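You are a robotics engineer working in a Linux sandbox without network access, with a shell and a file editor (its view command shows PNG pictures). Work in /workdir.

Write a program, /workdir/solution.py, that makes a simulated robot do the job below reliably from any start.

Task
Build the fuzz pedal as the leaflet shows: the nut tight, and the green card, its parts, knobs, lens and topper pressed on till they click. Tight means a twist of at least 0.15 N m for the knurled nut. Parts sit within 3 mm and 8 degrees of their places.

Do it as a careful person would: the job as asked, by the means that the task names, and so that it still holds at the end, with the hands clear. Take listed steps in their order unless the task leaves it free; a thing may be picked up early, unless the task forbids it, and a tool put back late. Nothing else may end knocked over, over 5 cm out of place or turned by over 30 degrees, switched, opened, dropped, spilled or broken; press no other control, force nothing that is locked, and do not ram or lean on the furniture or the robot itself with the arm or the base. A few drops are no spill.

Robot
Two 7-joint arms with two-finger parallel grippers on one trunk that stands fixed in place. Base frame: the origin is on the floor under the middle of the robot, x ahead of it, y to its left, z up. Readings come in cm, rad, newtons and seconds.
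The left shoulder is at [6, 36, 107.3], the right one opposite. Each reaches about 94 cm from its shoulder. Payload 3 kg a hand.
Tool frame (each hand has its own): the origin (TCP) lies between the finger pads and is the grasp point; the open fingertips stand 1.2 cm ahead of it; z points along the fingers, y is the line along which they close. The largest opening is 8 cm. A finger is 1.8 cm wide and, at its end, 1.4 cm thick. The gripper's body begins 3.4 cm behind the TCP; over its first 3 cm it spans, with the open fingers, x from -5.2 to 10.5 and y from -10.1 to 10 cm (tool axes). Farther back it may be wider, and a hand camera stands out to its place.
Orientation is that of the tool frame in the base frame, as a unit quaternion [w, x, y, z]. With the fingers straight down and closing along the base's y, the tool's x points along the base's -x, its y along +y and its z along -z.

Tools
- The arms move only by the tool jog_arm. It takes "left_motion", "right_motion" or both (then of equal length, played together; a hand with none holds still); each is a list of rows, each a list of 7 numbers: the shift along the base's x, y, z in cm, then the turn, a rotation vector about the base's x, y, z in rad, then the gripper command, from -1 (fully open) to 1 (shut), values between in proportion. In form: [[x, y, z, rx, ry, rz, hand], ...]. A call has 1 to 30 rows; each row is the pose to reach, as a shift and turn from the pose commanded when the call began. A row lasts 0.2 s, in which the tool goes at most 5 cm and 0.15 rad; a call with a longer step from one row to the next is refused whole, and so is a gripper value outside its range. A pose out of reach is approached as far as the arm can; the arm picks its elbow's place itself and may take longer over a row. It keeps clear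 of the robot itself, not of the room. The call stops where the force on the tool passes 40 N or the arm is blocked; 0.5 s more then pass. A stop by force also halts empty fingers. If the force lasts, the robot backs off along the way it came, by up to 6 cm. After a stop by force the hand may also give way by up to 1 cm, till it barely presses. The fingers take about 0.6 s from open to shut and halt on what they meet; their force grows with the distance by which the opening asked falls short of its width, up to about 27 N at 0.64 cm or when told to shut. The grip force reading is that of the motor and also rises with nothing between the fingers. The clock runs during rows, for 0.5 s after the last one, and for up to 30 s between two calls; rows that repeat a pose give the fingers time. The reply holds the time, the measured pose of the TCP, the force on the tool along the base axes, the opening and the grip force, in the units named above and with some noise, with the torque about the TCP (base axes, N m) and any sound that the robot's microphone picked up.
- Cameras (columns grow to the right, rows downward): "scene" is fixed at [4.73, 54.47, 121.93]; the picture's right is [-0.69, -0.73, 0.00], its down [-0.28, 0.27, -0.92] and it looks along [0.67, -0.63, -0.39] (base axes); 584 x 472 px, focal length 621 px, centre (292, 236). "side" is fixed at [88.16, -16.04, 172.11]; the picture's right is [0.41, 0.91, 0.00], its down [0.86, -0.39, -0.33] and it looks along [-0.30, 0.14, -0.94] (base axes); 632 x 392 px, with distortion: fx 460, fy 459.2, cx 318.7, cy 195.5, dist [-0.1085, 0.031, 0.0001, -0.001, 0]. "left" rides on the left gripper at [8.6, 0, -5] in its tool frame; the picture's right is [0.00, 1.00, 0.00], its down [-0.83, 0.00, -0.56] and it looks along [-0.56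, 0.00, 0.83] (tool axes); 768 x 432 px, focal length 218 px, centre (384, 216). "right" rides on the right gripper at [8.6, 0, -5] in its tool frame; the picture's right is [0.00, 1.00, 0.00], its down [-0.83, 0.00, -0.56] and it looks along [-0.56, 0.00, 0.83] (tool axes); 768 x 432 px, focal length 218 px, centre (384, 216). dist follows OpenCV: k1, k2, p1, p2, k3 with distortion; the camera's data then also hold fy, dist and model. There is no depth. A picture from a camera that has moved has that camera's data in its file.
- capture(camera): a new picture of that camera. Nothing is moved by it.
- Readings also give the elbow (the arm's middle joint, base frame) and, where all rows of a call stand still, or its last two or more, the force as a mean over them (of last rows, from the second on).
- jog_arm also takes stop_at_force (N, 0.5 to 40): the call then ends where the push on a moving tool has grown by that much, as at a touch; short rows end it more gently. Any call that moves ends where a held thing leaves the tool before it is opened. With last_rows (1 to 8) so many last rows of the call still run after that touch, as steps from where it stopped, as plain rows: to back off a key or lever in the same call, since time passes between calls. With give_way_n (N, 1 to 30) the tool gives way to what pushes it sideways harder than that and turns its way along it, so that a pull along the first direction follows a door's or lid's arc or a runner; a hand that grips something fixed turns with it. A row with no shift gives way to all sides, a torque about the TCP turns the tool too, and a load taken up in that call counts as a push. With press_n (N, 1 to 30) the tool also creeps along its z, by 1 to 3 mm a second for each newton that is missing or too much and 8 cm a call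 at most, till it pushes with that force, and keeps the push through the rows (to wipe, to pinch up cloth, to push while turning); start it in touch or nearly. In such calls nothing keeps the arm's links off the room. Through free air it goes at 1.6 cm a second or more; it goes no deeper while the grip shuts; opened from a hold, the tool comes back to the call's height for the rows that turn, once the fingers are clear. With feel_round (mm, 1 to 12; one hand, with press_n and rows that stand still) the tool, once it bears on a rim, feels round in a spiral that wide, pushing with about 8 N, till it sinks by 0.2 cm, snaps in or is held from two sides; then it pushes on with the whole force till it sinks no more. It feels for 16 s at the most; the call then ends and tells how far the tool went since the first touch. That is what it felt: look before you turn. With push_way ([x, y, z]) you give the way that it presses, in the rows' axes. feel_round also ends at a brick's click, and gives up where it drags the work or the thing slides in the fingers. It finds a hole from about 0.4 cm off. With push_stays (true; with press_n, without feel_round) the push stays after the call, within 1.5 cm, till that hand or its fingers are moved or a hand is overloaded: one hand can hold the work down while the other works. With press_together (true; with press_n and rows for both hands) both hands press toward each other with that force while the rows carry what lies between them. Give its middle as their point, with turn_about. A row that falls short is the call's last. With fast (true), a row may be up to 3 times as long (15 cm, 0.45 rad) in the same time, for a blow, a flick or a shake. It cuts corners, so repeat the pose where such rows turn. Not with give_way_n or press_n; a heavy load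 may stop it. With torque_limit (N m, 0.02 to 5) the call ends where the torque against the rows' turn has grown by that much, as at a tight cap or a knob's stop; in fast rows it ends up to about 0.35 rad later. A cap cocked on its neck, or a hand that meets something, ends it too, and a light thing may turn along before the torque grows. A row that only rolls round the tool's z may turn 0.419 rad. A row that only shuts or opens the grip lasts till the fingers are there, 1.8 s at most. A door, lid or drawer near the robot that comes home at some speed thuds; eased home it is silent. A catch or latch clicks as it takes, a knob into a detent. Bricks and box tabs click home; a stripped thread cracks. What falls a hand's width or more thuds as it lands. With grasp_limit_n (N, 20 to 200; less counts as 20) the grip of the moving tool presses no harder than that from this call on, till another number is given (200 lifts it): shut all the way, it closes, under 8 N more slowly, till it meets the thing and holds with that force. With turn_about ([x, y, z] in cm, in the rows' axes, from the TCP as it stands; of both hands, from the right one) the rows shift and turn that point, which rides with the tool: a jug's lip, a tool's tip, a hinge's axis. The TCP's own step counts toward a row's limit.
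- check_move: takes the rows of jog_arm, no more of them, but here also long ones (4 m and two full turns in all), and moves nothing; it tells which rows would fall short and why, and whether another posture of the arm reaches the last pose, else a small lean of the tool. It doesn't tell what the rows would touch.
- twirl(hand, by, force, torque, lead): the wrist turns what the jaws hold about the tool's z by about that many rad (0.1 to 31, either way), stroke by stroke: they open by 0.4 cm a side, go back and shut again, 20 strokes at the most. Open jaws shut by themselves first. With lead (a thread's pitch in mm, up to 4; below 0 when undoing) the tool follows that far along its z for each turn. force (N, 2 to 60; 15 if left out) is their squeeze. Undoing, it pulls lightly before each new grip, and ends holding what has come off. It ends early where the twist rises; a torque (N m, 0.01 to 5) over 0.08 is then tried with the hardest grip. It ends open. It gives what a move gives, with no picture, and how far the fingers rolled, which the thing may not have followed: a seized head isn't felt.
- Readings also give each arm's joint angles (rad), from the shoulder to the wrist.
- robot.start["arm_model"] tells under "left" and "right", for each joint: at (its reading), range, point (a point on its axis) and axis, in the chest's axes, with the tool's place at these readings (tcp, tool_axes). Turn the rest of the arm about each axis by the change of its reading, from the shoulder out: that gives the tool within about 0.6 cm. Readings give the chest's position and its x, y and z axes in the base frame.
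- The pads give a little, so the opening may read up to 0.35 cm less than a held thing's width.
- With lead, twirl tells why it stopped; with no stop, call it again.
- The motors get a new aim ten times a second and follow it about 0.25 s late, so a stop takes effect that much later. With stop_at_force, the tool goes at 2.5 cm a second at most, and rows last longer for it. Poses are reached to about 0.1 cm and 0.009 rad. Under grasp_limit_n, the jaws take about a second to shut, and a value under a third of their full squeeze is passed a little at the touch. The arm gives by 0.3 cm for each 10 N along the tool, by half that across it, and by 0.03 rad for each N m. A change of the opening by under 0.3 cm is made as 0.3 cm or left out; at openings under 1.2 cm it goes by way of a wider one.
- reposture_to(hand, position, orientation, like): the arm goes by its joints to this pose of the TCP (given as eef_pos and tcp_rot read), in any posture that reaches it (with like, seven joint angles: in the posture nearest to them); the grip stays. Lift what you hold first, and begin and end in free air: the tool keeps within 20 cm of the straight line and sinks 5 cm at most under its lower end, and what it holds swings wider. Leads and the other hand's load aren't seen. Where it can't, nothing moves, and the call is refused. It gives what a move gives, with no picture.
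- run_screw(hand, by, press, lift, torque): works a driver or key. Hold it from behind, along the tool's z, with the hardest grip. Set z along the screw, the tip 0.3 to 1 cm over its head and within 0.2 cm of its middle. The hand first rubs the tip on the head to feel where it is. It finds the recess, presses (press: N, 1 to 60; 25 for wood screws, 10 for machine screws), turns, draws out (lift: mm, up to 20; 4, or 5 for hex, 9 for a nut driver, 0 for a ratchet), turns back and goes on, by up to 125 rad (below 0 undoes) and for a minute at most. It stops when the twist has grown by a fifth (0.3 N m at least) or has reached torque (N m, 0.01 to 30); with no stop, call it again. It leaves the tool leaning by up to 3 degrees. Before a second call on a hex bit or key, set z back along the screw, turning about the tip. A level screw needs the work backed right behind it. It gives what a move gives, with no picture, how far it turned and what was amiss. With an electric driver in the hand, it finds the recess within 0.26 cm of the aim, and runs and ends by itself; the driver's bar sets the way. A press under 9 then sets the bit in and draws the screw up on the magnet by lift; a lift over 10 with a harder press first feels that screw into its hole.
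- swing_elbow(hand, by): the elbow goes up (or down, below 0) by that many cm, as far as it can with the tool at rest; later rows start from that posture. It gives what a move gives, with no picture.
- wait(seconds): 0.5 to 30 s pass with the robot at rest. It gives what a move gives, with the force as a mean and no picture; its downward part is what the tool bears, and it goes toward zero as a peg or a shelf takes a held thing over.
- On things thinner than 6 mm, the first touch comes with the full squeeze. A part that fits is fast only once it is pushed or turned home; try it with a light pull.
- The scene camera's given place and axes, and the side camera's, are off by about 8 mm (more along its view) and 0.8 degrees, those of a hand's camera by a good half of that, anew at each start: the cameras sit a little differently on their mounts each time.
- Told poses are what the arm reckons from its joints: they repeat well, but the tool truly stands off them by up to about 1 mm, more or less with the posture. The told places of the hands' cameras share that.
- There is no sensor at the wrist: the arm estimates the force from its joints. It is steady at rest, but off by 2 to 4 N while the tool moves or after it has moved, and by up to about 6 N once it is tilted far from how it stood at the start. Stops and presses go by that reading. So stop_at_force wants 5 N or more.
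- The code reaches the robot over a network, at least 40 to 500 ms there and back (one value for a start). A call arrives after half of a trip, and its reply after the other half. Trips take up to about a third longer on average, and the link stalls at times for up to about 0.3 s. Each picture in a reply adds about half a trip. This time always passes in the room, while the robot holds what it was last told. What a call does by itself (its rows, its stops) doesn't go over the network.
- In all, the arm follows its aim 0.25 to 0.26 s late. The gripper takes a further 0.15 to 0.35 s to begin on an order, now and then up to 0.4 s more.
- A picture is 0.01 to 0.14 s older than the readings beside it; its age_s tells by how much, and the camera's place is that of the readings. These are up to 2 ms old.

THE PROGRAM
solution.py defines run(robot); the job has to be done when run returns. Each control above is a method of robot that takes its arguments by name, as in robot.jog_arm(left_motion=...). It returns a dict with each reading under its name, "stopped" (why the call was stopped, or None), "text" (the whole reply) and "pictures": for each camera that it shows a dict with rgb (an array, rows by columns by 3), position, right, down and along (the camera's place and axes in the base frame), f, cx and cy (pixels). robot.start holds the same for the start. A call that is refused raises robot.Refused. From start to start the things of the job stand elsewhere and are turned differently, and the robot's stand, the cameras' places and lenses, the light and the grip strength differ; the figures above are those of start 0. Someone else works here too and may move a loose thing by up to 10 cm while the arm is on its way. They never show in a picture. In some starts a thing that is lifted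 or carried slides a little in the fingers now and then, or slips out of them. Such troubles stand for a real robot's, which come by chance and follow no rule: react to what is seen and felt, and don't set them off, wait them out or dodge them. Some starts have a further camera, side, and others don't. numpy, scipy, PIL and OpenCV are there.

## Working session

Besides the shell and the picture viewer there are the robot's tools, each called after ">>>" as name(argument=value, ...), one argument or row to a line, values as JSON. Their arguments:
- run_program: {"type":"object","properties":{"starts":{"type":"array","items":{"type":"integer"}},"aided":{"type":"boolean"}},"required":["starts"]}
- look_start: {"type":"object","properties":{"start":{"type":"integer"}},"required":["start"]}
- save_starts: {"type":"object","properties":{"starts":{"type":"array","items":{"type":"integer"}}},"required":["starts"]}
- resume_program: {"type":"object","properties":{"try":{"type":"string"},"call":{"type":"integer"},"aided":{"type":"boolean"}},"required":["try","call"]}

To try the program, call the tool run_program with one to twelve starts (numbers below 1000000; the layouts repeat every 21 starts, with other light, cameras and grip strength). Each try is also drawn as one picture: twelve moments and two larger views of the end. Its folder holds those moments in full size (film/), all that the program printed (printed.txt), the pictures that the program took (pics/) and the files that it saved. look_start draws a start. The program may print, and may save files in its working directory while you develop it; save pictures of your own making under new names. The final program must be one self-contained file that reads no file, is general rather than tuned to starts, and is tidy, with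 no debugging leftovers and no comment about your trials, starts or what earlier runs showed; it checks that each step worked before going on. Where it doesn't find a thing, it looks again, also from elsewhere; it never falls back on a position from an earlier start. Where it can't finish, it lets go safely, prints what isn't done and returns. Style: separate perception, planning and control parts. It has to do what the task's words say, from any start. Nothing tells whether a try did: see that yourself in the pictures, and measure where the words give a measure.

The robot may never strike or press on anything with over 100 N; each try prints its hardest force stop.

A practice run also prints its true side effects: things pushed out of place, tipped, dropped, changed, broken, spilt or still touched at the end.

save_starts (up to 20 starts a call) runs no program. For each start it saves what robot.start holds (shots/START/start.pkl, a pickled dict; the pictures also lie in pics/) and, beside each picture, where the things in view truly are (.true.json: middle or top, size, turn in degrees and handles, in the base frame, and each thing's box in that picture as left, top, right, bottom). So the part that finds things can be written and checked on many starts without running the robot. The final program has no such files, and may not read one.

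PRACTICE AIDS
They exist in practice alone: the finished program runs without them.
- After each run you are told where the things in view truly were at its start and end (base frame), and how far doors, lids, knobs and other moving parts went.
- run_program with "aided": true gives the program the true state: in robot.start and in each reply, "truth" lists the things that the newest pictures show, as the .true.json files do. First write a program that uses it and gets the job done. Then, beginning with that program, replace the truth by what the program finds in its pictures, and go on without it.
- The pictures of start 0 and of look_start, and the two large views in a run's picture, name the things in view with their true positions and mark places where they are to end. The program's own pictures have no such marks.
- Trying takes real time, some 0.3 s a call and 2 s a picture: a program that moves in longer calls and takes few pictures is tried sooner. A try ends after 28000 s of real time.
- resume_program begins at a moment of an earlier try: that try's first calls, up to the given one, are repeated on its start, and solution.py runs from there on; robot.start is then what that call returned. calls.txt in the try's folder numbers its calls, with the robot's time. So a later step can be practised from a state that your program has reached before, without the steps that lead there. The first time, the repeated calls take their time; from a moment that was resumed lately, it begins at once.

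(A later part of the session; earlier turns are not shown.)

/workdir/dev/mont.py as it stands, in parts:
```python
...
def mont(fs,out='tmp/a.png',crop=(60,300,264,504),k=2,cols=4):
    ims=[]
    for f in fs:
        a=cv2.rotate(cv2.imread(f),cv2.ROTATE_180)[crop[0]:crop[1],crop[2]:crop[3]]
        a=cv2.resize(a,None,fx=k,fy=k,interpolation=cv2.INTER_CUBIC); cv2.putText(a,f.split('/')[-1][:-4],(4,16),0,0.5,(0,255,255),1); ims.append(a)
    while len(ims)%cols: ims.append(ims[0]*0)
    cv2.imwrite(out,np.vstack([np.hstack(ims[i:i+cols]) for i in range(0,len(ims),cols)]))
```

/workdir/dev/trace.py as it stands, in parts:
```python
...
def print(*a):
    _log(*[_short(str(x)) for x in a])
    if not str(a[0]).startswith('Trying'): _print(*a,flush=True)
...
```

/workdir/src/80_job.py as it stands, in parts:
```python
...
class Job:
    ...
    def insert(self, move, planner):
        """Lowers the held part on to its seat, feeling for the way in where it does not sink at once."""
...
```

>>> run_program(
  starts=[101,102,103,104,105,106,107,108],
  aided=false,
)

```text
start 101: the program ran to its end; ended at 879 s after 446 calls; force stops 0; side effects: none; picture: runs/033_start101/film.png
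truly, at the start (base frame, cm): pedal battery middle [64.6, 24.0, 76.9], turned 10.0 degrees; board spacer middle [74.7, 32.6, 75.9], turned -169.0 degrees; board spacer middle [76.7, 12.8, 75.9], turned -1.0 degrees; board spacer middle [68.9, 31.9, 75.9], turned -86.0 degrees; board spacer middle [72.2, 21.5, 76.9], turned -128.0 degrees; pedal cover middle [64.2, 8.8, 77.8], turned -90.0 degrees; switch washer middle [70.0, -23.5, 77.0], turned -90.0 degrees; pedal circuit card middle [64.2, 17.2, 78.8], turned -90.0 degrees; chip middle [76.7, -15.9, 75.4], turned 7.0 degrees; film capacitor middle [70.4, -28.0, 76.4], turned -24.0 degrees; film capacitor middle [60.5, -34.9, 76.4], turned -85.0 degrees; knurled nut middle [53.1, -19.6, 76.1], turned 148.0 degrees; pedal knob middle [54.7, -31.5, 76.7], turned 68.0 degrees; pedal knob middle [51.7, -3.8, 75.9], turned 99.0 degrees; pedal knob middle [73.6, -34.1, 76.7], turned -149.0 degrees; lamp lens middle [61.4, -27.5, 76.5], turned 17.0 degrees
truly, at the end (base frame, cm): pedal battery middle [64.6, 24.0, 76.9], turned 10.0 degrees; board spacer middle [79.8, 29.3, 75.9], turned -169.0 degrees; board spacer middle [69.8, -4.0, 77.2], turned 17.0 degrees; board spacer middle [58.6, -4.0, 77.2], turned -85.0 degrees; board spacer middle [69.8, 0.0, 77.2], turned -125.0 degrees; pedal cover middle [64.2, 8.8, 77.8], turned -90.0 degrees; switch washer middle [70.0, -23.5, 77.0], turned -90.0 degrees; pedal circuit card middle [64.2, 17.2, 78.8], turned -90.0 degrees; chip middle [76.7, -15.9, 75.4], turned 7.0 degrees; film capacitor middle [70.4, -28.0, 76.4], turned -24.0 degrees; film capacitor middle [60.5, -34.9, 76.4], turned -85.0 degrees; knurled nut middle [53.1, -19.6, 76.1], turned 148.0 degrees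; pedal knob middle [54.7, -31.5, 76.7], turned 68.0 degrees; pedal knob middle [51.7, -3.8, 75.9], turned 99.0 degrees; pedal knob middle [73.6, -34.1, 76.7], turned -149.0 degrees; lamp lens middle [61.4, -27.5, 76.5], turned 17.0 degrees
Trying again: the fingers missed the spacer.
Trying again: the spacer cannot be taken where it lies.
Trying again: the spacer cannot be taken where it lies.
Trying again: the spacer cannot be taken where it lies.
Trying again: the spacer cannot be taken where it lies.
Trying again: the spacer cannot be taken where it lies.
Trying again: the spacer cannot be taken where it lies.
Trying again: the spacer cannot be taken where it lies.
Trying again: the spacer cannot be taken where it lies.
Trying again: the spacer cannot be taken where it lies.
Trying again: the spacer cannot be taken where it lies.
Trying again: the spacer cannot be taken where it lies.
Trying again: the spacer cannot be taken where it lies.
Trying again: the spacer cannot be taken where it lies.
Trying again: the spacer cannot be taken where it lies.
Trying again: the spacer cannot be taken where it lies.
Trying again: the spacer cannot be taken where it lies.
Trying again: the spacer cannot be taken where it lies.
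Trying again: the spacer cannot be taken where it lies.
Trying again: the spacer cannot be taken where it lies.
Trying again: the spacer cannot be taken where it lies.
Trying again: the spacer cannot be taken where it lies.
Trying again: the spacer cannot be taken where it lies.
Trying again: the spacer cannot be taken where it lies.
Stopped: the spacer would not go on. Not done: spacer, battery, card, red capacitor, yellow capacitor, chip, cover, washer, nut, knob, knob, knob, topper, lens.

start 102: the program ran to its end; ended at 1599 s after 658 calls; force stops 0; side effects: none; picture: runs/033_start102/film.png
truly, at the start (base frame, cm): pedal battery middle [73.3, 25.4, 76.9], turned 81.0 degrees; board spacer middle [77.9, 16.3, 75.9], turned 17.0 degrees; board spacer middle [58.5, 28.5, 75.9], turned -153.0 degrees; board spacer middle [56.0, 21.5, 76.9], turned -49.0 degrees; board spacer middle [61.3, 22.8, 76.9], turned 142.0 degrees; pedal cover middle [64.2, 3.8, 77.8], turned -90.0 degrees; switch washer middle [70.0, -28.5, 77.0], turned -90.0 degrees; pedal circuit card middle [64.2, 12.2, 78.8], turned -90.0 degrees; chip middle [58.9, -36.4, 76.4], turned 101.0 degrees; film capacitor middle [52.3, -21.4, 75.4], turned -160.0 degrees; film capacitor middle [63.8, -31.9, 76.4], turned 164.0 degrees; knurled nut middle [75.4, -37.7, 76.0], turned 10.0 degrees; pedal knob middle [73.4, -32.5, 76.7], turned -149.0 degrees; pedal knob middle [64.0, -36.2, 76.7], turned -25.0 degrees; pedal knob middle [60.5, -32.9, 76.7], turned -86.0 degrees; lamp lens middle [52.5, -9.2, 75.5], turned -121.0 degrees
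truly, at the end (base frame, cm): pedal battery middle [64.2, -7.0, 77.2], turned -90.0 degrees; board spacer middle [69.8, -8.9, 77.2], turned 17.0 degrees; board spacer middle [58.6, -5.0, 77.2], turned -79.0 degrees; board spacer middle [69.8, -4.9, 77.2], turned -65.0 degrees; board spacer middle [58.6, -9.0, 77.2], turned 110.0 degrees; pedal cover middle [64.2, -7.0, 78.2], turned -90.0 degrees; switch washer middle [60.0, -6.9, 80.1], turned -91.0 degrees; pedal circuit card middle [64.2, -7.0, 80.1], turned -90.0 degrees; film capacitor middle [64.5, -8.7, 79.0], turned -90.0 degrees; film capacitor middle [62.1, -8.7, 79.0], turned 90.0 degrees; knurled nut middle [60.0, -7.0, 80.7], turned -9.0 degrees; pedal knob middle [68.8, -5.6, 80.9], turned -90.0 degrees; pedal knob middle [66.2, -7.0, 80.9], turned -90.0 degrees; pedal knob middle [68.8, -8.4, 80.9], turned -88.0 degrees; lamp lens middle [63.2, -7.0, 80.6], turned -122.0 degrees; switch topper middle [60.0, -7.0, 82.0], turned -53.0 degrees
The pedal is built.

start 103: the program ran to its end; ended at 1625 s after 736 calls; force stops 0; side effects: none; picture: runs/033_start103/film.png
truly, at the start (base frame, cm): pedal battery middle [63.7, 31.4, 75.9], turned -25.0 degrees; board spacer middle [73.4, 19.4, 75.9], turned -141.0 degrees; board spacer middle [68.2, 10.7, 76.9], turned 178.0 degrees; board spacer middle [62.0, 22.0, 76.9], turned 144.0 degrees; board spacer middle [56.7, 28.6, 75.9], turned -127.0 degrees; pedal cover middle [59.2, 3.8, 77.8], turned -90.0 degrees; switch washer middle [65.0, -28.5, 77.0], turned -90.0 degrees; pedal circuit card middle [59.2, 12.2, 78.8], turned -90.0 degrees; chip middle [56.1, -30.3, 76.4], turned -94.0 degrees; film capacitor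 middle [62.4, -34.7, 76.4], turned -130.0 degrees; film capacitor middle [49.6, -6.1, 76.4], turned 27.0 degrees; knurled nut middle [52.9, -37.4, 76.4], turned -68.0 degrees; pedal knob middle [65.0, -22.0, 76.7], turned -90.0 degrees; pedal knob middle [59.2, -22.0, 76.7], turned -90.0 degrees; pedal knob middle [52.3, -32.7, 76.7], turned -120.0 degrees; lamp lens middle [69.4, -34.2, 76.5], turned 34.0 degrees
truly, at the end (base frame, cm): pedal battery middle [59.3, -6.9, 77.2], turned -90.0 degrees; board spacer middle [53.7, -8.9, 77.2], turned -142.0 degrees; board spacer middle [64.8, -9.0, 77.2], turned 178.0 degrees; board spacer middle [64.9, -4.9, 77.2], turned 146.0 degrees; board spacer middle [53.7, -4.9, 77.2], turned -146.0 degrees; pedal cover middle [59.2, -6.9, 78.2], turned -90.0 degrees; switch washer middle [55.1, -7.0, 80.1], turned -90.0 degrees; pedal circuit card middle [59.3, -7.0, 80.1], turned -90.0 degrees; chip middle [58.3, -5.5, 78.8], turned -90.0 degrees; film capacitor middle [59.6, -8.7, 79.0], turned -90.0 degrees; film capacitor middle [57.2, -8.7, 79.0], turned 90.0 degrees; knurled nut middle [55.1, -7.0, 80.7], turned -86.0 degrees; pedal knob middle [63.9, -5.6, 80.9], turned -90.0 degrees; pedal knob middle [63.9, -8.4, 80.9], turned -90.0 degrees; pedal knob middle [61.3, -7.0, 80.9], turned -91.0 degrees; lamp lens middle [58.3, -7.0, 80.6], turned 33.0 degrees
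The pedal is built.

start 104: the program ran to its end; ended at 1505 s after 701 calls; force stops 0; side effects: none; picture: runs/033_start104/film.png
truly, at the start (base frame, cm): pedal battery middle [58.9, 16.5, 76.9], turned -81.0 degrees; board spacer middle [64.7, 23.1, 76.9], turned 0.0 degrees; board spacer middle [82.5, 10.2, 75.9], turned -90.0 degrees; board spacer middle [77.1, 11.0, 76.9], turned 5.0 degrees; board spacer middle [65.3, 27.7, 75.9], turned -150.0 degrees; pedal cover middle [69.2, 3.8, 77.8], turned -90.0 degrees; switch washer middle [75.0, -28.5, 77.0], turned -90.0 degrees; pedal circuit card middle [69.2, 12.2, 78.8], turned -90.0 degrees; chip middle [58.1, -18.7, 76.0], turned 151.0 degrees; film capacitor middle [59.6, -7.1, 76.4], turned 55.0 degrees; film capacitor middle [63.4, -15.5, 76.6], turned -90.0 degrees; knurled nut middle [59.1, -33.9, 76.4], turned 104.0 degrees; pedal knob middle [75.2, -33.8, 76.7], turned -177.0 degrees; pedal knob middle [61.8, -38.8, 76.7], turned 180.0 degrees; pedal knob middle [79.5, -35.9, 76.7], turned -53.0 degrees; lamp lens middle [76.1, -37.3, 76.5], turned 0.0 degrees
truly, at the end (base frame, cm): pedal battery middle [69.3, -7.0, 77.2], turned -90.0 degrees; board spacer middle [63.7, -9.0, 77.2], turned 0.0 degrees; board spacer middle [74.9, -5.0, 77.2], turned -58.0 degrees; board spacer middle [74.9, -9.0, 77.2], turned -11.0 degrees; board spacer middle [63.7, -5.0, 77.2], turned 166.0 degrees; pedal cover middle [69.3, -7.0, 78.2], turned -90.0 degrees; switch washer middle [65.1, -7.0, 80.1], turned -92.0 degrees; pedal circuit card middle [69.3, -7.0, 80.1], turned -90.0 degrees; chip middle [68.3, -5.5, 78.8], turned -90.0 degrees; film capacitor middle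 [69.6, -8.7, 79.0], turned -91.0 degrees; film capacitor middle [67.2, -8.7, 79.0], turned -90.0 degrees; knurled nut middle [65.1, -7.0, 80.7], turned 88.0 degrees; pedal knob middle [73.9, -8.4, 80.9], turned -90.0 degrees; pedal knob middle [71.3, -7.0, 80.9], turned -90.0 degrees; pedal knob middle [73.9, -5.6, 80.9], turned -86.0 degrees; lamp lens middle [68.3, -7.0, 80.6], turned 0.0 degrees
The pedal is built.

start 105: the program ran to its end; ended at 1612 s after 780 calls; force stops 0; side effects: none; picture: runs/033_start105/film.png
truly, at the start (base frame, cm): pedal battery middle [72.4, 21.3, 76.9], turned 8.0 degrees; board spacer middle [75.3, 13.0, 75.9], turned -28.0 degrees; board spacer middle [58.9, 27.6, 75.9], turned 53.0 degrees; board spacer middle [75.7, 26.8, 75.5], turned -73.0 degrees; board spacer middle [62.7, 29.9, 75.9], turned -2.0 degrees; pedal cover middle [63.2, 3.1, 77.8], turned 87.0 degrees; switch washer middle [70.0, -28.5, 77.0], turned -90.0 degrees; pedal circuit card middle [64.2, 12.2, 78.8], turned -90.0 degrees; chip middle [72.0, -31.8, 76.4], turned 117.0 degrees; film capacitor middle [67.8, -34.7, 76.4], turned 66.0 degrees; film capacitor middle [53.9, -24.8, 76.4], turned -163.0 degrees; knurled nut middle [56.3, -38.2, 76.4], turned 90.0 degrees; pedal knob middle [73.8, -36.5, 76.7], turned 92.0 degrees; pedal knob middle [64.2, -22.0, 76.7], turned -90.0 degrees; pedal knob middle [52.4, -31.8, 75.9], turned -92.0 degrees; lamp lens middle [61.4, -37.0, 76.5], turned -15.0 degrees
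truly, at the end (base frame, cm): pedal battery middle [64.3, -6.9, 77.2], turned 90.0 degrees; board spacer middle [69.9, -4.9, 77.2], turned 99.0 degrees; board spacer middle [58.6, -9.0, 77.2], turned -34.0 degrees; board spacer middle [58.7, -5.0, 77.2], turned -4.0 degrees; pedal cover middle [64.3, -7.0, 78.2], turned -90.0 degrees; switch washer middle [60.2, -7.0, 80.1], turned -90.0 degrees; pedal circuit card middle [64.3, -7.0, 80.1], turned -90.0 degrees; chip middle [63.3, -5.5, 78.8], turned -90.0 degrees; film capacitor middle [64.6, -8.7, 79.0], turned 90.0 degrees; film capacitor middle [62.2, -8.7, 79.0], turned 90.0 degrees; knurled nut middle [60.1, -7.0, 80.7], turned 75.0 degrees; pedal knob middle [66.3, -7.0, 80.9], turned -89.0 degrees; pedal knob middle [68.9, -8.4, 80.9], turned -90.0 degrees; pedal knob middle [68.9, -5.6, 80.9], turned -89.0 degrees; lamp lens middle [63.3, -7.0, 80.6], turned -15.0 degrees; switch topper middle [60.1, -7.0, 82.0], turned -7.0 degrees
Trying again: stopped in row 9 (left hand): the held thing left the tool; the commanded pose is now the measured one.
The pedal is built.

start 106: the program ran to its end; ended at 1441 s after 664 calls; force stops 0; side effects: none; picture: runs/033_start106/film.png
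truly, at the start (base frame, cm): pedal battery middle [71.1, 18.6, 76.9], turned -95.0 degrees; board spacer middle [53.1, 9.2, 75.9], turned -169.0 degrees; board spacer middle [54.9, 18.6, 76.9], turned 160.0 degrees; board spacer middle [73.1, 11.2, 76.9], turned -137.0 degrees; board spacer middle [57.1, 27.0, 75.9], turned 142.0 degrees; pedal cover middle [62.2, -4.3, 77.8], turned -90.0 degrees; switch washer middle [70.0, -33.5, 77.0], turned -90.0 degrees; pedal circuit card middle [64.2, 7.2, 78.8], turned -90.0 degrees; chip middle [53.8, -30.0, 76.4], turned -46.0 degrees; film capacitor middle [64.4, -20.5, 76.6], turned -90.0 degrees; film capacitor middle [76.0, -25.9, 75.6], turned 7.0 degrees; knurled nut middle [58.3, -44.2, 76.4], turned 13.0 degrees; pedal knob middle [57.3, -36.0, 76.7], turned 53.0 degrees; pedal knob middle [52.3, -39.3, 75.7], turned 28.0 degrees; pedal knob middle [52.3, -19.9, 75.7], turned -121.0 degrees; lamp lens middle [64.7, -43.5, 76.5], turned 122.0 degrees
truly, at the end (base frame, cm): pedal battery middle [64.3, -12.0, 77.2], turned -90.0 degrees; board spacer middle [69.8, -14.0, 77.2], turned -168.0 degrees; board spacer middle [58.7, -13.9, 77.2], turned 144.0 degrees; board spacer middle [58.7, -10.0, 77.2], turned 143.0 degrees; pedal cover middle [64.3, -12.0, 78.2], turned -90.0 degrees; switch washer middle [60.1, -12.0, 80.1], turned -76.0 degrees; pedal circuit card middle [64.3, -12.0, 80.1], turned -90.0 degrees; chip middle [63.3, -10.5, 78.8], turned -90.0 degrees; film capacitor middle [64.6, -13.7, 79.0], turned -91.0 degrees; film capacitor middle [62.2, -13.7, 79.0], turned 90.0 degrees; knurled nut middle [60.1, -12.0, 80.7], turned -3.0 degrees; pedal knob middle [68.9, -10.5, 80.9], turned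 -90.0 degrees; pedal knob middle [66.3, -11.9, 80.9], turned -90.0 degrees; pedal knob middle [68.9, -13.3, 80.9], turned -90.0 degrees; lamp lens middle [63.3, -12.0, 80.6], turned 123.0 degrees; switch topper middle [60.1, -12.0, 82.0], turned -136.0 degrees
The pedal is built.

start 107: the program ran to its end; ended at 2058 s after 955 calls; force stops 2, the hardest at 40 N; side effects: none; picture: runs/033_start107/film.png
truly, at the start (base frame, cm): pedal battery middle [62.6, 30.5, 76.9], turned -147.0 degrees; board spacer middle [58.2, 23.2, 76.9], turned -163.0 degrees; board spacer middle [65.4, 15.4, 75.9], turned 17.0 degrees; board spacer middle [44.2, 32.0, 75.9], turned -14.0 degrees; board spacer middle [47.5, 30.4, 76.9], turned 28.0 degrees; pedal cover middle [54.2, 8.8, 77.8], turned -90.0 degrees; switch washer middle [60.0, -23.5, 77.0], turned -90.0 degrees; pedal circuit card middle [54.2, 17.2, 78.8], turned -90.0 degrees; chip middle [64.3, -26.6, 76.4], turned 51.0 degrees; film capacitor middle [62.7, -30.4, 76.4], turned 158.0 degrees; film capacitor middle [57.5, -32.1, 76.4], turned 166.0 degrees; knurled nut middle [52.2, -28.4, 76.4], turned 71.0 degrees; pedal knob middle [60.0, -17.0, 76.7], turned -90.0 degrees; pedal knob middle [42.6, -15.5, 75.7], turned -20.0 degrees; pedal knob middle [41.6, -12.6, 75.9], turned -78.0 degrees; lamp lens middle [65.8, -12.1, 75.6], turned -92.0 degrees
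truly, at the end (base frame, cm): pedal battery middle [62.2, 31.0, 76.9], turned -147.0 degrees; board spacer middle [47.7, -2.7, 77.7], turned -55.0 degrees; board spacer middle [59.2, 1.8, 77.2], turned -35.0 degrees; board spacer middle [44.2, 32.2, 75.9], turned -16.0 degrees; board spacer middle [51.1, -10.1, 76.9], turned -56.0 degrees; pedal cover middle [53.8, 9.3, 77.8], turned -90.0 degrees; switch washer middle [59.5, -23.0, 77.0], turned -90.0 degrees; pedal circuit card middle [53.8, 17.7, 78.8], turned -90.0 degrees; chip middle [63.7, -26.1, 76.4], turned 51.0 degrees; film capacitor middle [62.1, -29.8, 76.4], turned 158.0 degrees; film capacitor middle [57.0, -31.6, 76.4], turned 166.0 degrees; knurled nut middle [51.7, -27.9, 76.4], turned 71.0 degrees; pedal knob middle [59.5, -16.5, 76.7], turned -90.0 degrees; pedal knob middle [42.1, -15.4, 75.7], turned -12.0 degrees; pedal knob middle [41.6, -12.6, 75.9], turned -78.0 degrees; lamp lens middle [65.8, -12.1, 75.6], turned -92.0 degrees
Trying again: the fingers missed the spacer.
Trying again: the spacer did not sink on to its seat.
Trying again: the fingers met something beside the spacer.
Trying again: the spacer did not sink on to its seat.
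Trying again: the fingers met something beside the spacer.
Trying again: the fingers met something beside the spacer.
Trying again: the fingers met something beside the spacer.
Trying again: the fingers met something beside the spacer.
Trying again: the fingers met something beside the spacer.
Trying again: the fingers met something beside the spacer.
Trying again: the spacer did not sink on to its seat.
Trying again: the spacer did not sink on to its seat.
Trying again: stopped in row 9 (right hand): the held thing left the tool; the commanded pose is now the measured one.
Trying again: the fingers met something beside the spacer.
Trying again: the fingers missed the spacer.
Trying again: the fingers met something beside the spacer.
Trying again: the fingers missed the spacer.
Trying again: the fingers missed the spacer.
Trying again: the fingers missed the spacer.
Trying again: the fingers missed the spacer.
Trying again: the fingers met something beside the spacer.
Trying again: the fingers missed the spacer.
Trying again: the fingers missed the spacer.
Trying again: the fingers missed the spacer.
Trying again: the fingers met something beside the spacer.
Trying again: the fingers met something beside the spacer.
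Trying again: the fingers met something beside the spacer.
Trying again: the fingers met something beside the spacer.
Trying again: the spacer cannot be taken where it lies.
Trying again: the fingers met something beside the spacer.
Trying again: the fingers met something beside the spacer.
Trying again: the fingers missed the spacer.
Trying again: the fingers met something beside the spacer.
Trying again: the fingers missed the spacer.
Stopped: the spacer would not go on. Not done: spacer, spacer, battery, card, red capacitor, yellow capacitor, chip, cover, washer, nut, knob, knob, knob, topper, lens.

start 108: the program ran to its end; ended at 1581 s after 751 calls; force stops 0; side effects: none; picture: runs/033_start108/film.png
truly, at the start (base frame, cm): pedal battery middle [72.5, 18.0, 75.9], turned -12.0 degrees; board spacer middle [56.4, 28.2, 75.9], turned -35.0 degrees; board spacer middle [65.5, 27.9, 75.9], turned -61.0 degrees; board spacer middle [50.4, 25.0, 76.9], turned -99.0 degrees; board spacer middle [52.6, 31.6, 75.9], turned -110.0 degrees; pedal cover middle [59.2, 3.8, 77.8], turned -90.0 degrees; switch washer middle [65.0, -28.5, 77.0], turned -90.0 degrees; pedal circuit card middle [59.2, 12.2, 78.8], turned -90.0 degrees; chip middle [65.4, -15.5, 77.0], turned -90.0 degrees; film capacitor middle [50.1, -36.7, 76.4], turned -128.0 degrees; film capacitor middle [56.7, -38.9, 76.4], turned 38.0 degrees; knurled nut middle [59.2, -28.5, 76.4], turned -90.0 degrees; pedal knob middle [64.1, -34.7, 76.7], turned -142.0 degrees; pedal knob middle [58.4, -34.7, 76.7], turned 85.0 degrees; pedal knob middle [51.4, -31.1, 76.7], turned 23.0 degrees; lamp lens middle [68.0, -36.8, 76.5], turned -167.0 degrees
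truly, at the end (base frame, cm): pedal battery middle [59.3, -6.9, 77.2], turned -90.0 degrees; board spacer middle [53.7, -8.9, 77.2], turned -57.0 degrees; board spacer middle [64.9, -9.0, 77.2], turned -100.0 degrees; board spacer middle [53.7, -5.0, 77.2], turned -111.0 degrees; pedal cover middle [59.3, -7.0, 78.2], turned -90.0 degrees; switch washer middle [55.1, -7.0, 80.1], turned -90.0 degrees; pedal circuit card middle [59.3, -7.0, 80.1], turned -90.0 degrees; chip middle [58.3, -5.5, 78.8], turned -90.0 degrees; film capacitor middle [59.6, -8.7, 79.0], turned -90.0 degrees; film capacitor middle [57.2, -8.7, 79.0], turned 90.0 degrees; knurled nut middle [55.1, -7.0, 80.7], turned -107.0 degrees; pedal knob middle [61.3, -7.0, 80.9], turned -90.0 degrees; pedal knob middle [63.9, -5.6, 80.9], turned -91.0 degrees; pedal knob middle [63.9, -8.4, 80.9], turned -90.0 degrees; lamp lens middle [58.3, -7.0, 80.6], turned -169.0 degrees; switch topper middle [55.1, -7.0, 82.0], turned 99.0 degrees
The pedal is built.
```

```bash
cd /workdir; ls runs/033_start107 runs/033_start107/pics | head -30; head -120 runs/033_start107/calls.txt | cut -c1-220
```

```text
runs/033_start107:
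calls.txt
film
film.png
pics
printed.txt
solution.py

runs/033_start107/pics:
000_left.json
000_left.png
000_right.json
000_right.png
000_scene.json
000_scene.png
000_side.json
000_side.png
003_left.json
003_left.png
004_right.json
004_right.png
009_left.json
009_left.png
013_left.json
013_left.png
016_left.json
016_left.png
021_left.json
021_left.png
024_left.json
1 1.6 s jog_arm
2 3.2 s jog_arm
3 3.3 s capture
4 3.5 s capture
5 6.2 s jog_arm
6 6.4 s check_move
7 9.2 s jog_arm
8 9.3 s capture
9 9.5 s check_move
10 11.9 s jog_arm
11 12.0 s capture
12 12.1 s check_move
13 14.5 s jog_arm
14 14.6 s capture
15 14.8 s check_move
16 16.0 s jog_arm
17 18.9 s jog_arm
18 19.1 s capture
19 19.2 s check_move
20 21.6 s jog_arm
21 21.7 s capture
22 21.9 s check_move
23 24.3 s jog_arm
24 24.4 s capture
25 27.6 s jog_arm
26 27.7 s check_move
27 31.7 s jog_arm
28 31.8 s capture
29 32.0 s check_move
30 34.6 s jog_arm
31 34.7 s capture
32 34.9 s check_move
33 37.5 s jog_arm
34 37.6 s capture
35 37.7 s check_move
36 38.9 s jog_arm
37 41.9 s jog_arm
38 42.0 s capture
39 42.2 s check_move
40 44.8 s jog_arm
41 44.9 s capture
42 45.1 s check_move
43 47.7 s jog_arm
44 47.8 s capture
45 77.9 s check_move
46 79.1 s jog_arm
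47 85.0 s jog_arm
48 86.8 s jog_arm
49 86.9 s capture
50 87.8 s check_move
51 88.0 s check_move
52 89.2 s jog_arm
53 92.2 s jog_arm
54 92.4 s capture
55 93.8 s jog_arm
56 98.2 s jog_arm
57 99.8 s jog_arm
58 103.7 s jog_arm
59 103.8 s capture
60 105.2 s jog_arm
61 111.5 s jog_arm
62 113.1 s jog_arm
63 114.7 s jog_arm
64 114.9 s check_move
65 117.3 s jog_arm
66 117.4 s capture
67 117.6 s check_move
68 122.6 s jog_arm
69 123.8 s jog_arm
70 123.9 s capture
71 128.5 s jog_arm
72 128.7 s check_move
73 132.2 s jog_arm
74 132.3 s capture
75 133.8 s check_move
76 133.9 s check_move
77 136.3 s jog_arm
78 136.4 s capture
79 137.8 s jog_arm
80 142.2 s jog_arm
81 143.8 s jog_arm
82 147.4 s jog_arm
83 147.7 s capture
84 149.1 s jog_arm
85 151.6 s jog_arm
86 157.8 s jog_arm
87 159.4 s jog_arm
88 161.0 s jog_arm
89 161.2 s check_move
90 162.4 s jog_arm
91 166.2 s jog_arm
92 166.5 s capture
93 166.8 s check_move
94 171.8 s jog_arm
95 172.5 s jog_arm
96 172.6 s capture
97 177.2 s jog_arm
98 177.3 s check_move
99 182.3 s jog_arm
100 183.1 s jog_arm
101 183.2 s capture
102 184.1 s check_move
103 184.2 s check_move
104 188.6 s jog_arm
105 188.8 s capture
106 190.1 s jog_arm
107 194.5 s jog_arm
108 200.5 s jog_arm
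109 202.3 s jog_arm
110 203.7 s jog_arm
111 205.1 s jog_arm
112 207.6 s jog_arm
113 210.0 s reposture_to
114 210.2 s check_move
115 213.8 s jog_arm
116 213.9 s capture
117 214.2 s check_move
118 219.2 s jog_arm
119 220.4 s jog_arm
120 220.5 s capture
```

View /workdir/runs/033_start107/film.png

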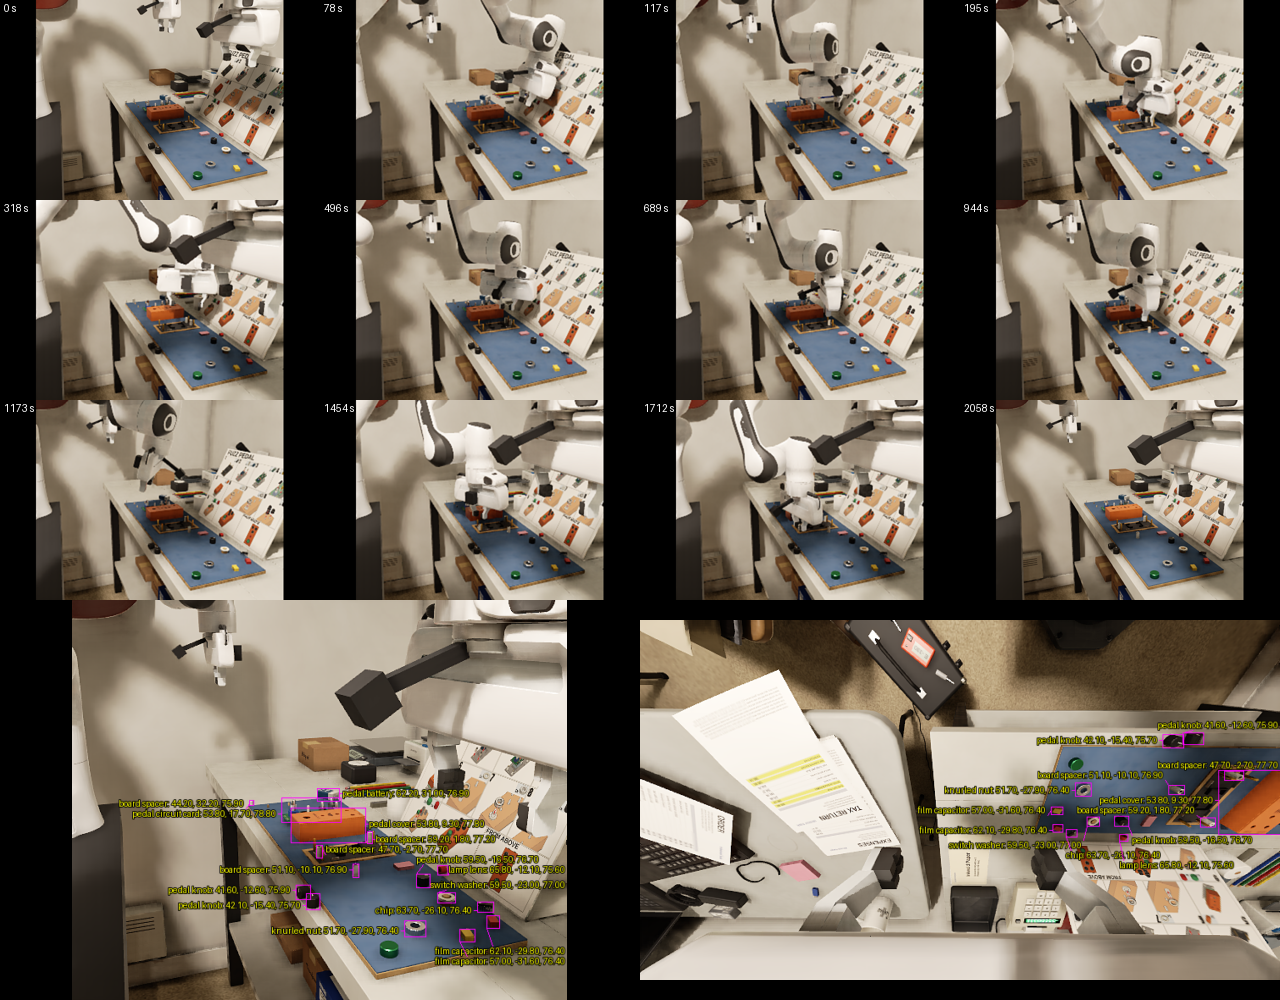

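```bash
cd /workdir && cat dev/mont.py; cat dev/src.py; ls runs/033_start107/pics | grep png | sed -n 17,60p | tr '\n' ' '
```

```text
import sys,glob,cv2,numpy as np
def mont(fs,out='tmp/a.png',crop=(60,300,264,504),k=2,cols=4):
    ims=[]
    for f in fs:
        a=cv2.rotate(cv2.imread(f),cv2.ROTATE_180)[crop[0]:crop[1],crop[2]:crop[3]]
        a=cv2.resize(a,None,fx=k,fy=k,interpolation=cv2.INTER_CUBIC); cv2.putText(a,f.split('/')[-1][:-4],(4,16),0,0.5,(0,255,255),1); ims.append(a)
    while len(ims)%cols: ims.append(ims[0]*0)
    cv2.imwrite(out,np.vstack([np.hstack(ims[i:i+cols]) for i in range(0,len(ims),cols)]))
import glob,pickle,sys,time
for _f in sorted(glob.glob('/workdir/src/*.py')): exec(compile(open(_f).read(),_f,'exec'))
np.set_printoptions(suppress=True,precision=3,linewidth=170)
RUNS=sorted(glob.glob('/workdir/runs/01[78]*/log.pkl'))
def draw(view,items,centre,half=60,k=4,gamma=0.8):
    u,v=view.project(np.array(centre,float)); u,v=int(u)-half,int(v)-half
    a=cv2.copyMakeBorder(view.raw,400,400,400,400,cv2.BORDER_CONSTANT); u=int(np.clip(u,-400,768+400-2*half)); v=int(np.clip(v,-400,432+400-2*half))
    a=a[v+400:v+400+2*half,u+400:u+400+2*half,::-1]
    a=cv2.resize((255*(a/255.)**gamma).astype(np.uint8),None,fx=k,fy=k,interpolation=cv2.INTER_CUBIC)
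    for shape,pose,*col in items:
        p,_=visible_samples(shape,pose,view)
        for q in (view.project(p)-[u,v]+.5)*k-.5: cv2.circle(a,tuple((q*16).astype(int).tolist()),18,col[0] if col else (255,0,255),-1,cv2.LINE_AA,4)
    return a[::-1,::-1].copy()
def sheet(ims,cols,out='/workdir/tmp/a.png'):
    ims=list(ims)
    while len(ims)%cols: ims.append(ims[0]*0)
    cv2.imwrite(out,np.vstack([np.hstack(ims[i:i+cols]) for i in range(0,len(ims),cols)]))
def label(a,t,y=14): cv2.putText(a,t,(3,y),0,0.45,(0,0,0),3); cv2.putText(a,t,(3,y),0,0.45,(0,255,255),1); return a
def told(p):
    u,_,vt=np.linalg.svd(np.column_stack([p['right'],p['down'],p['along']])); return Pose(p['position'],u@vt)
def load(f):
    MT=pickle.load(open('/workdir/tmp/mounts.pkl','rb'))
    log,T,m=pickle.load(open(f,'rb')); C={}
    for s in ('left','right'): C[s]=Camera(); C[s].mount=Pose(*MT[f,s])
    V=[View(p,C[p['side']],told(p)@CAMERA_MOUNT.inverse(),p['width']) for p in log]
    for v,p in zip(V,log): v.tag,v.side,v.at=p['tag'],p['side'],p['at']
    for s in C: balance_colours(C[s],[v for v in V if v.side==s and v.tag in('over','survey')])
    return V,T,m
def ortho(view,c,z,hx,hy,ppc=40,gamma=0.7,ticks=True):
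    xs=c[0]+hx-(np.arange(int(2*hx*ppc))+.5)/ppc; ys=c[1]+hy-(np.arange(int(2*hy*ppc))+.5)/ppc
    P=np.stack(np.broadcast_arrays(xs[:,None],ys[None,:],np.float64(z)),-1)
    a=cv2.remap(view.raw,*view.project(P).astype(np.float32).transpose(2,0,1),cv2.INTER_CUBIC)[...,::-1]
    a=np.ascontiguousarray((255*(a/255.)**gamma).astype(np.uint8))
    if ticks:
        for i in range(-int(hx),int(hx)+1):
            for j in range(-int(hy),int(hy)+1):
                cv2.circle(a,(int((hy-j)*ppc),int((hx-i)*ppc)),2 if i==j==0 else 1,(255,0,255),-1)
    return a
def pic(path,camera=None,opening=8,hand=None,mount=None):
    import json
    p=json.load(open(path[:-4]+'.json')); p['rgb']=cv2.imread(path)[...,::-1].copy()
    return View(p,camera or Camera(),Pose(*hand) if hand else told(p)@(mount or CAMERA_MOUNT).inverse(),opening)
def run_views(run):
    """call number -> View, of a traced run"""
    run='/workdir/runs/'+run
    vs=pickle.load(open(run+'/views.pkl','rb')); d=pickle.load(open(run+'/state_0.pkl','rb')); C={}; M={}
    for s,(m,g,*_) in d['hands'].items(): C[s]=Camera(); C[s].mount=Pose(*m); C[s].gain=g
    if len(vs[0])==3:
        st=pickle.load(open('/workdir/shots/%s/start.pkl'%run.split('start')[1],'rb'))
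        for s in C:
            w,x,y,z=st[s+'_tcp_rot']; M[s]=Pose((Pose(st[s+'_eef_pos'],Rotation.from_quat([x,y,z,w]).as_matrix()).inverse()@told(st['pictures'][s])).pos,CAMERA_MOUNT.rot)
    fs=sorted([f for f in glob.glob(run+'/pics/*.png') if f.endswith(('left.png','right.png')) and not f.split('/')[-1].startswith('000')],key=lambda f:int(f.split('/')[-1].split('_')[0]))
    class L(dict):
        def __missing__(s,n):
            i=[v[0] for v in vs].index(n); v=vs[i]; s[n]=pic(fs[i],C[v[1]],v[2],v[3] if len(v)>3 else None,M.get(v[1])); s[n].n=n; s[n].side=v[1]; s[n].truth=v[4] if len(v)>4 else None; return s[n]
    V=L(); V.list=[v[0] for v in vs]; V.files=fs; V.run=run; return V
def run_bench(run,k):
    d=pickle.load(open(f'/workdir/runs/{run}/state_{k}.pkl','rb')); b=Bench(Pose(*d['mat'])); b.pedal=Pose(*d['pedal']); b.n=d['n']
    b.loose,b.fitted=([Thing(KINDS[n],Pose(*p),s) for n,p,s in d[k]] for k in('loose','fitted')); return b
def bench_at(run,n):
    bs=[run_bench(run,int(f.split('_')[-1][:-4])) for f in glob.glob(f'/workdir/runs/{run}/state_*.pkl')]
    return max((b for b in bs if b.n<=n),key=lambda b:b.n)
048_right.png 051_right.png 058_right.png 064_right.png 071_right.png 079_right.png 085_right.png 090_left.png 094_left.png 1000_left.png 1005_left.png 100_left.png 111_left.png 116_left.png 122_right.png 126_right.png 139_right.png 144_right.png 148_right.png 154_right.png 170_right.png 174_right.png 183_left.png 187_left.png 197_left.png 201_left.png 206_left.png 212_left.png 227_left.png 231_left.png 235_right.png 239_right.png 249_right.png 253_right.png 262_right.png 271_right.png 276_right.png 284_right.png 294_right.png 298_right.png 306_right.png 316_right.png 320_right.png 329_right.png 
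```

```bash
cd /workdir && cat > /tmp/m.py <<'EOF'
import sys; sys.path.insert(0,'dev')
from mont import *
fs=sorted([f for f in glob.glob('runs/033_start107/pics/*.png')],key=lambda f:int(f.split('/')[-1].split('_')[0]))
print([f.split('/')[-1][:-4] for f in fs[18:38]])
mont(fs[18:34],crop=(60,330,224,544),k=1.0,cols=4)
EOF
python3 /tmp/m.py
```

```text
['058_right', '064_right', '071_right', '079_right', '085_right', '090_left', '094_left', '100_left', '111_left', '116_left', '122_right', '126_right', '139_right', '144_right', '148_right', '154_right', '170_right', '174_right', '183_left', '187_left']
```

View /workdir/tmp/a.png

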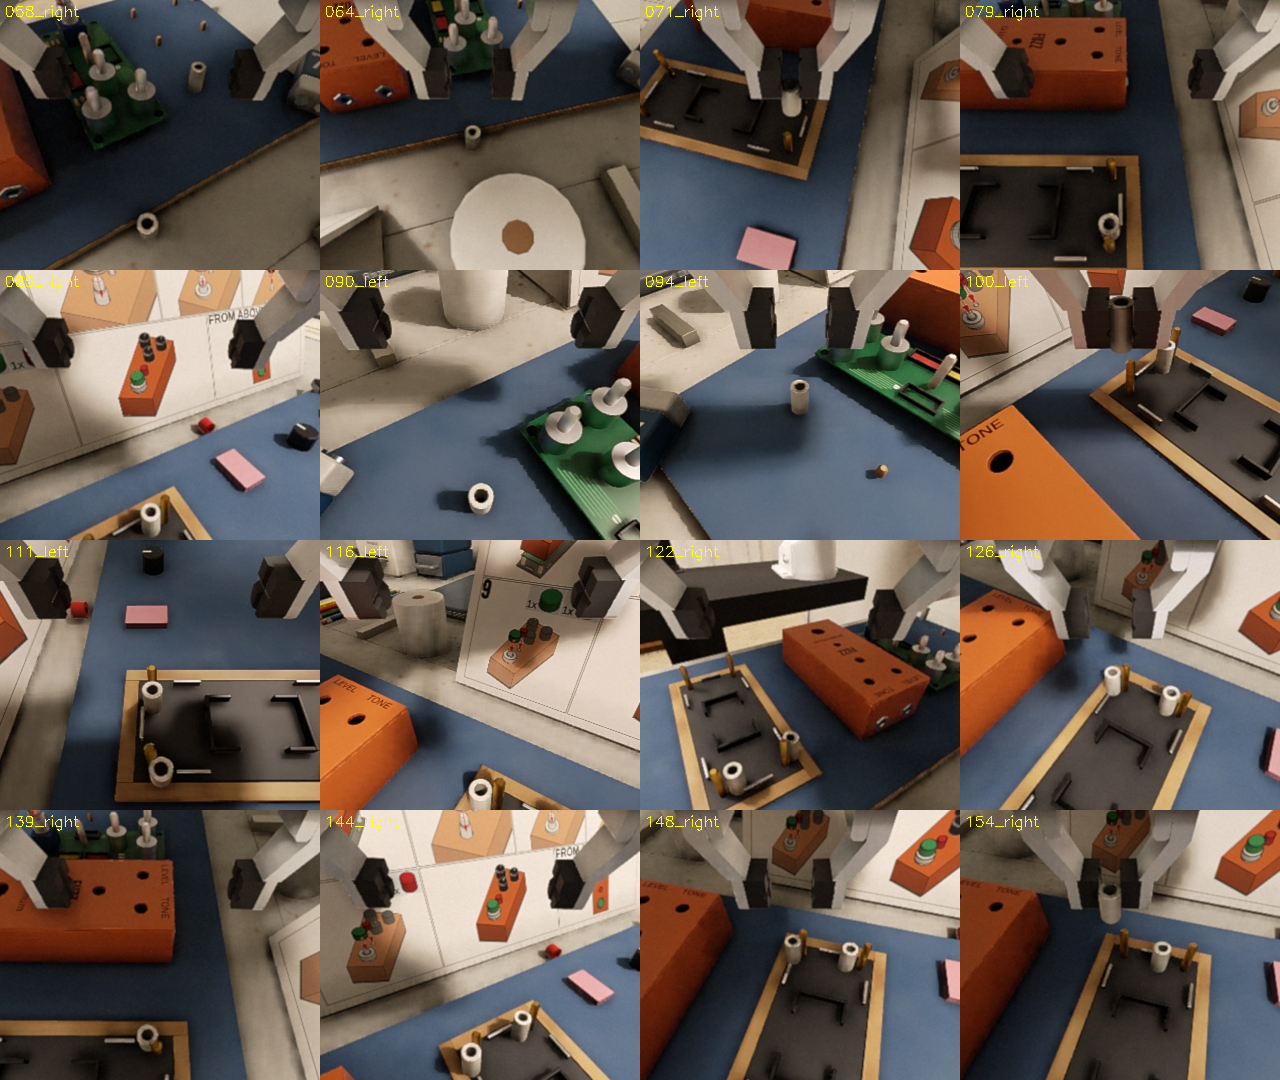

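```bash
cd /workdir && cat dev/replay_survey.py; cat runs/033_start107/pics/009_left.json | head -40 | tr -d '\n '; ls shots | tr '\n' ' '
```

```text
# python3 dev/replay_survey.py 023_start7 : runs Job.survey on a run's saved pictures
exec(open('/workdir/dev/src.py').read())
import resource
def replay(run):
    run=glob.glob(f'/workdir/runs/{run}')[0]; vs=pickle.load(open(run+'/views.pkl','rb'))
    fs=sorted([f for f in glob.glob(run+'/pics/*.png') if f.endswith(('left.png','right.png')) and not f.split('/')[-1].startswith('000')],key=lambda f:int(f.split('/')[-1].split('_')[0]))
    job=object.__new__(Job); todo=[(v,f) for v,f in zip(vs,fs) if v[0]<=42]
    class H:
        def __init__(s,side): s.side,s.camera=side,Camera()
        def travel(s,*a): pass
        def look(s):
            v,f=next(x for x in todo if x[0][1]==s.side); todo.remove((v,f)); return pic(f,s.camera,v[2])
    job.hands={s:H(s) for s in SHOULDERS}; job.park=lambda h:None; job.under_way=None
    job.sweep=lambda side:[job.hands[side].look() for x in list(todo) if x[0][1]==side]
    job.survey(); return job
if __name__=='__main__':
    t=time.time(); job=replay(sys.argv[1]); print(time.time()-t,resource.getrusage(0).ru_maxrss//1024,'MB',[k.name for k in KINDS.values() if job.bench.missing(k)])
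{"position":[46.15,37.18,93.07],"right":[0.0028,1.0,-0.0011],"down":[0.9699,-0.0025,0.2435],"along":[0.2435,-0.0017,-0.97],"f":218.1,"cx":384.0,"cy":216.0,"age_s":0.017}0 1 10 11 12 13 14 15 16 17 18 19 2 20 21 22 23 24 25 26 27 28 29 3 30 31 32 33 34 35 36 37 38 39 4 5 6 7 8 9 
```

>>> save_starts(
  starts=[101,105,107],
)

```text
shots/101: start.pkl, pics/000_scene.true.json, pics/000_right.true.json, pics/000_left.true.json, pics/000_side.true.json
shots/105: start.pkl, pics/000_scene.true.json, pics/000_right.true.json, pics/000_left.true.json, pics/000_side.true.json
shots/107: start.pkl, pics/000_scene.true.json, pics/000_right.true.json, pics/000_left.true.json, pics/000_side.true.json
```

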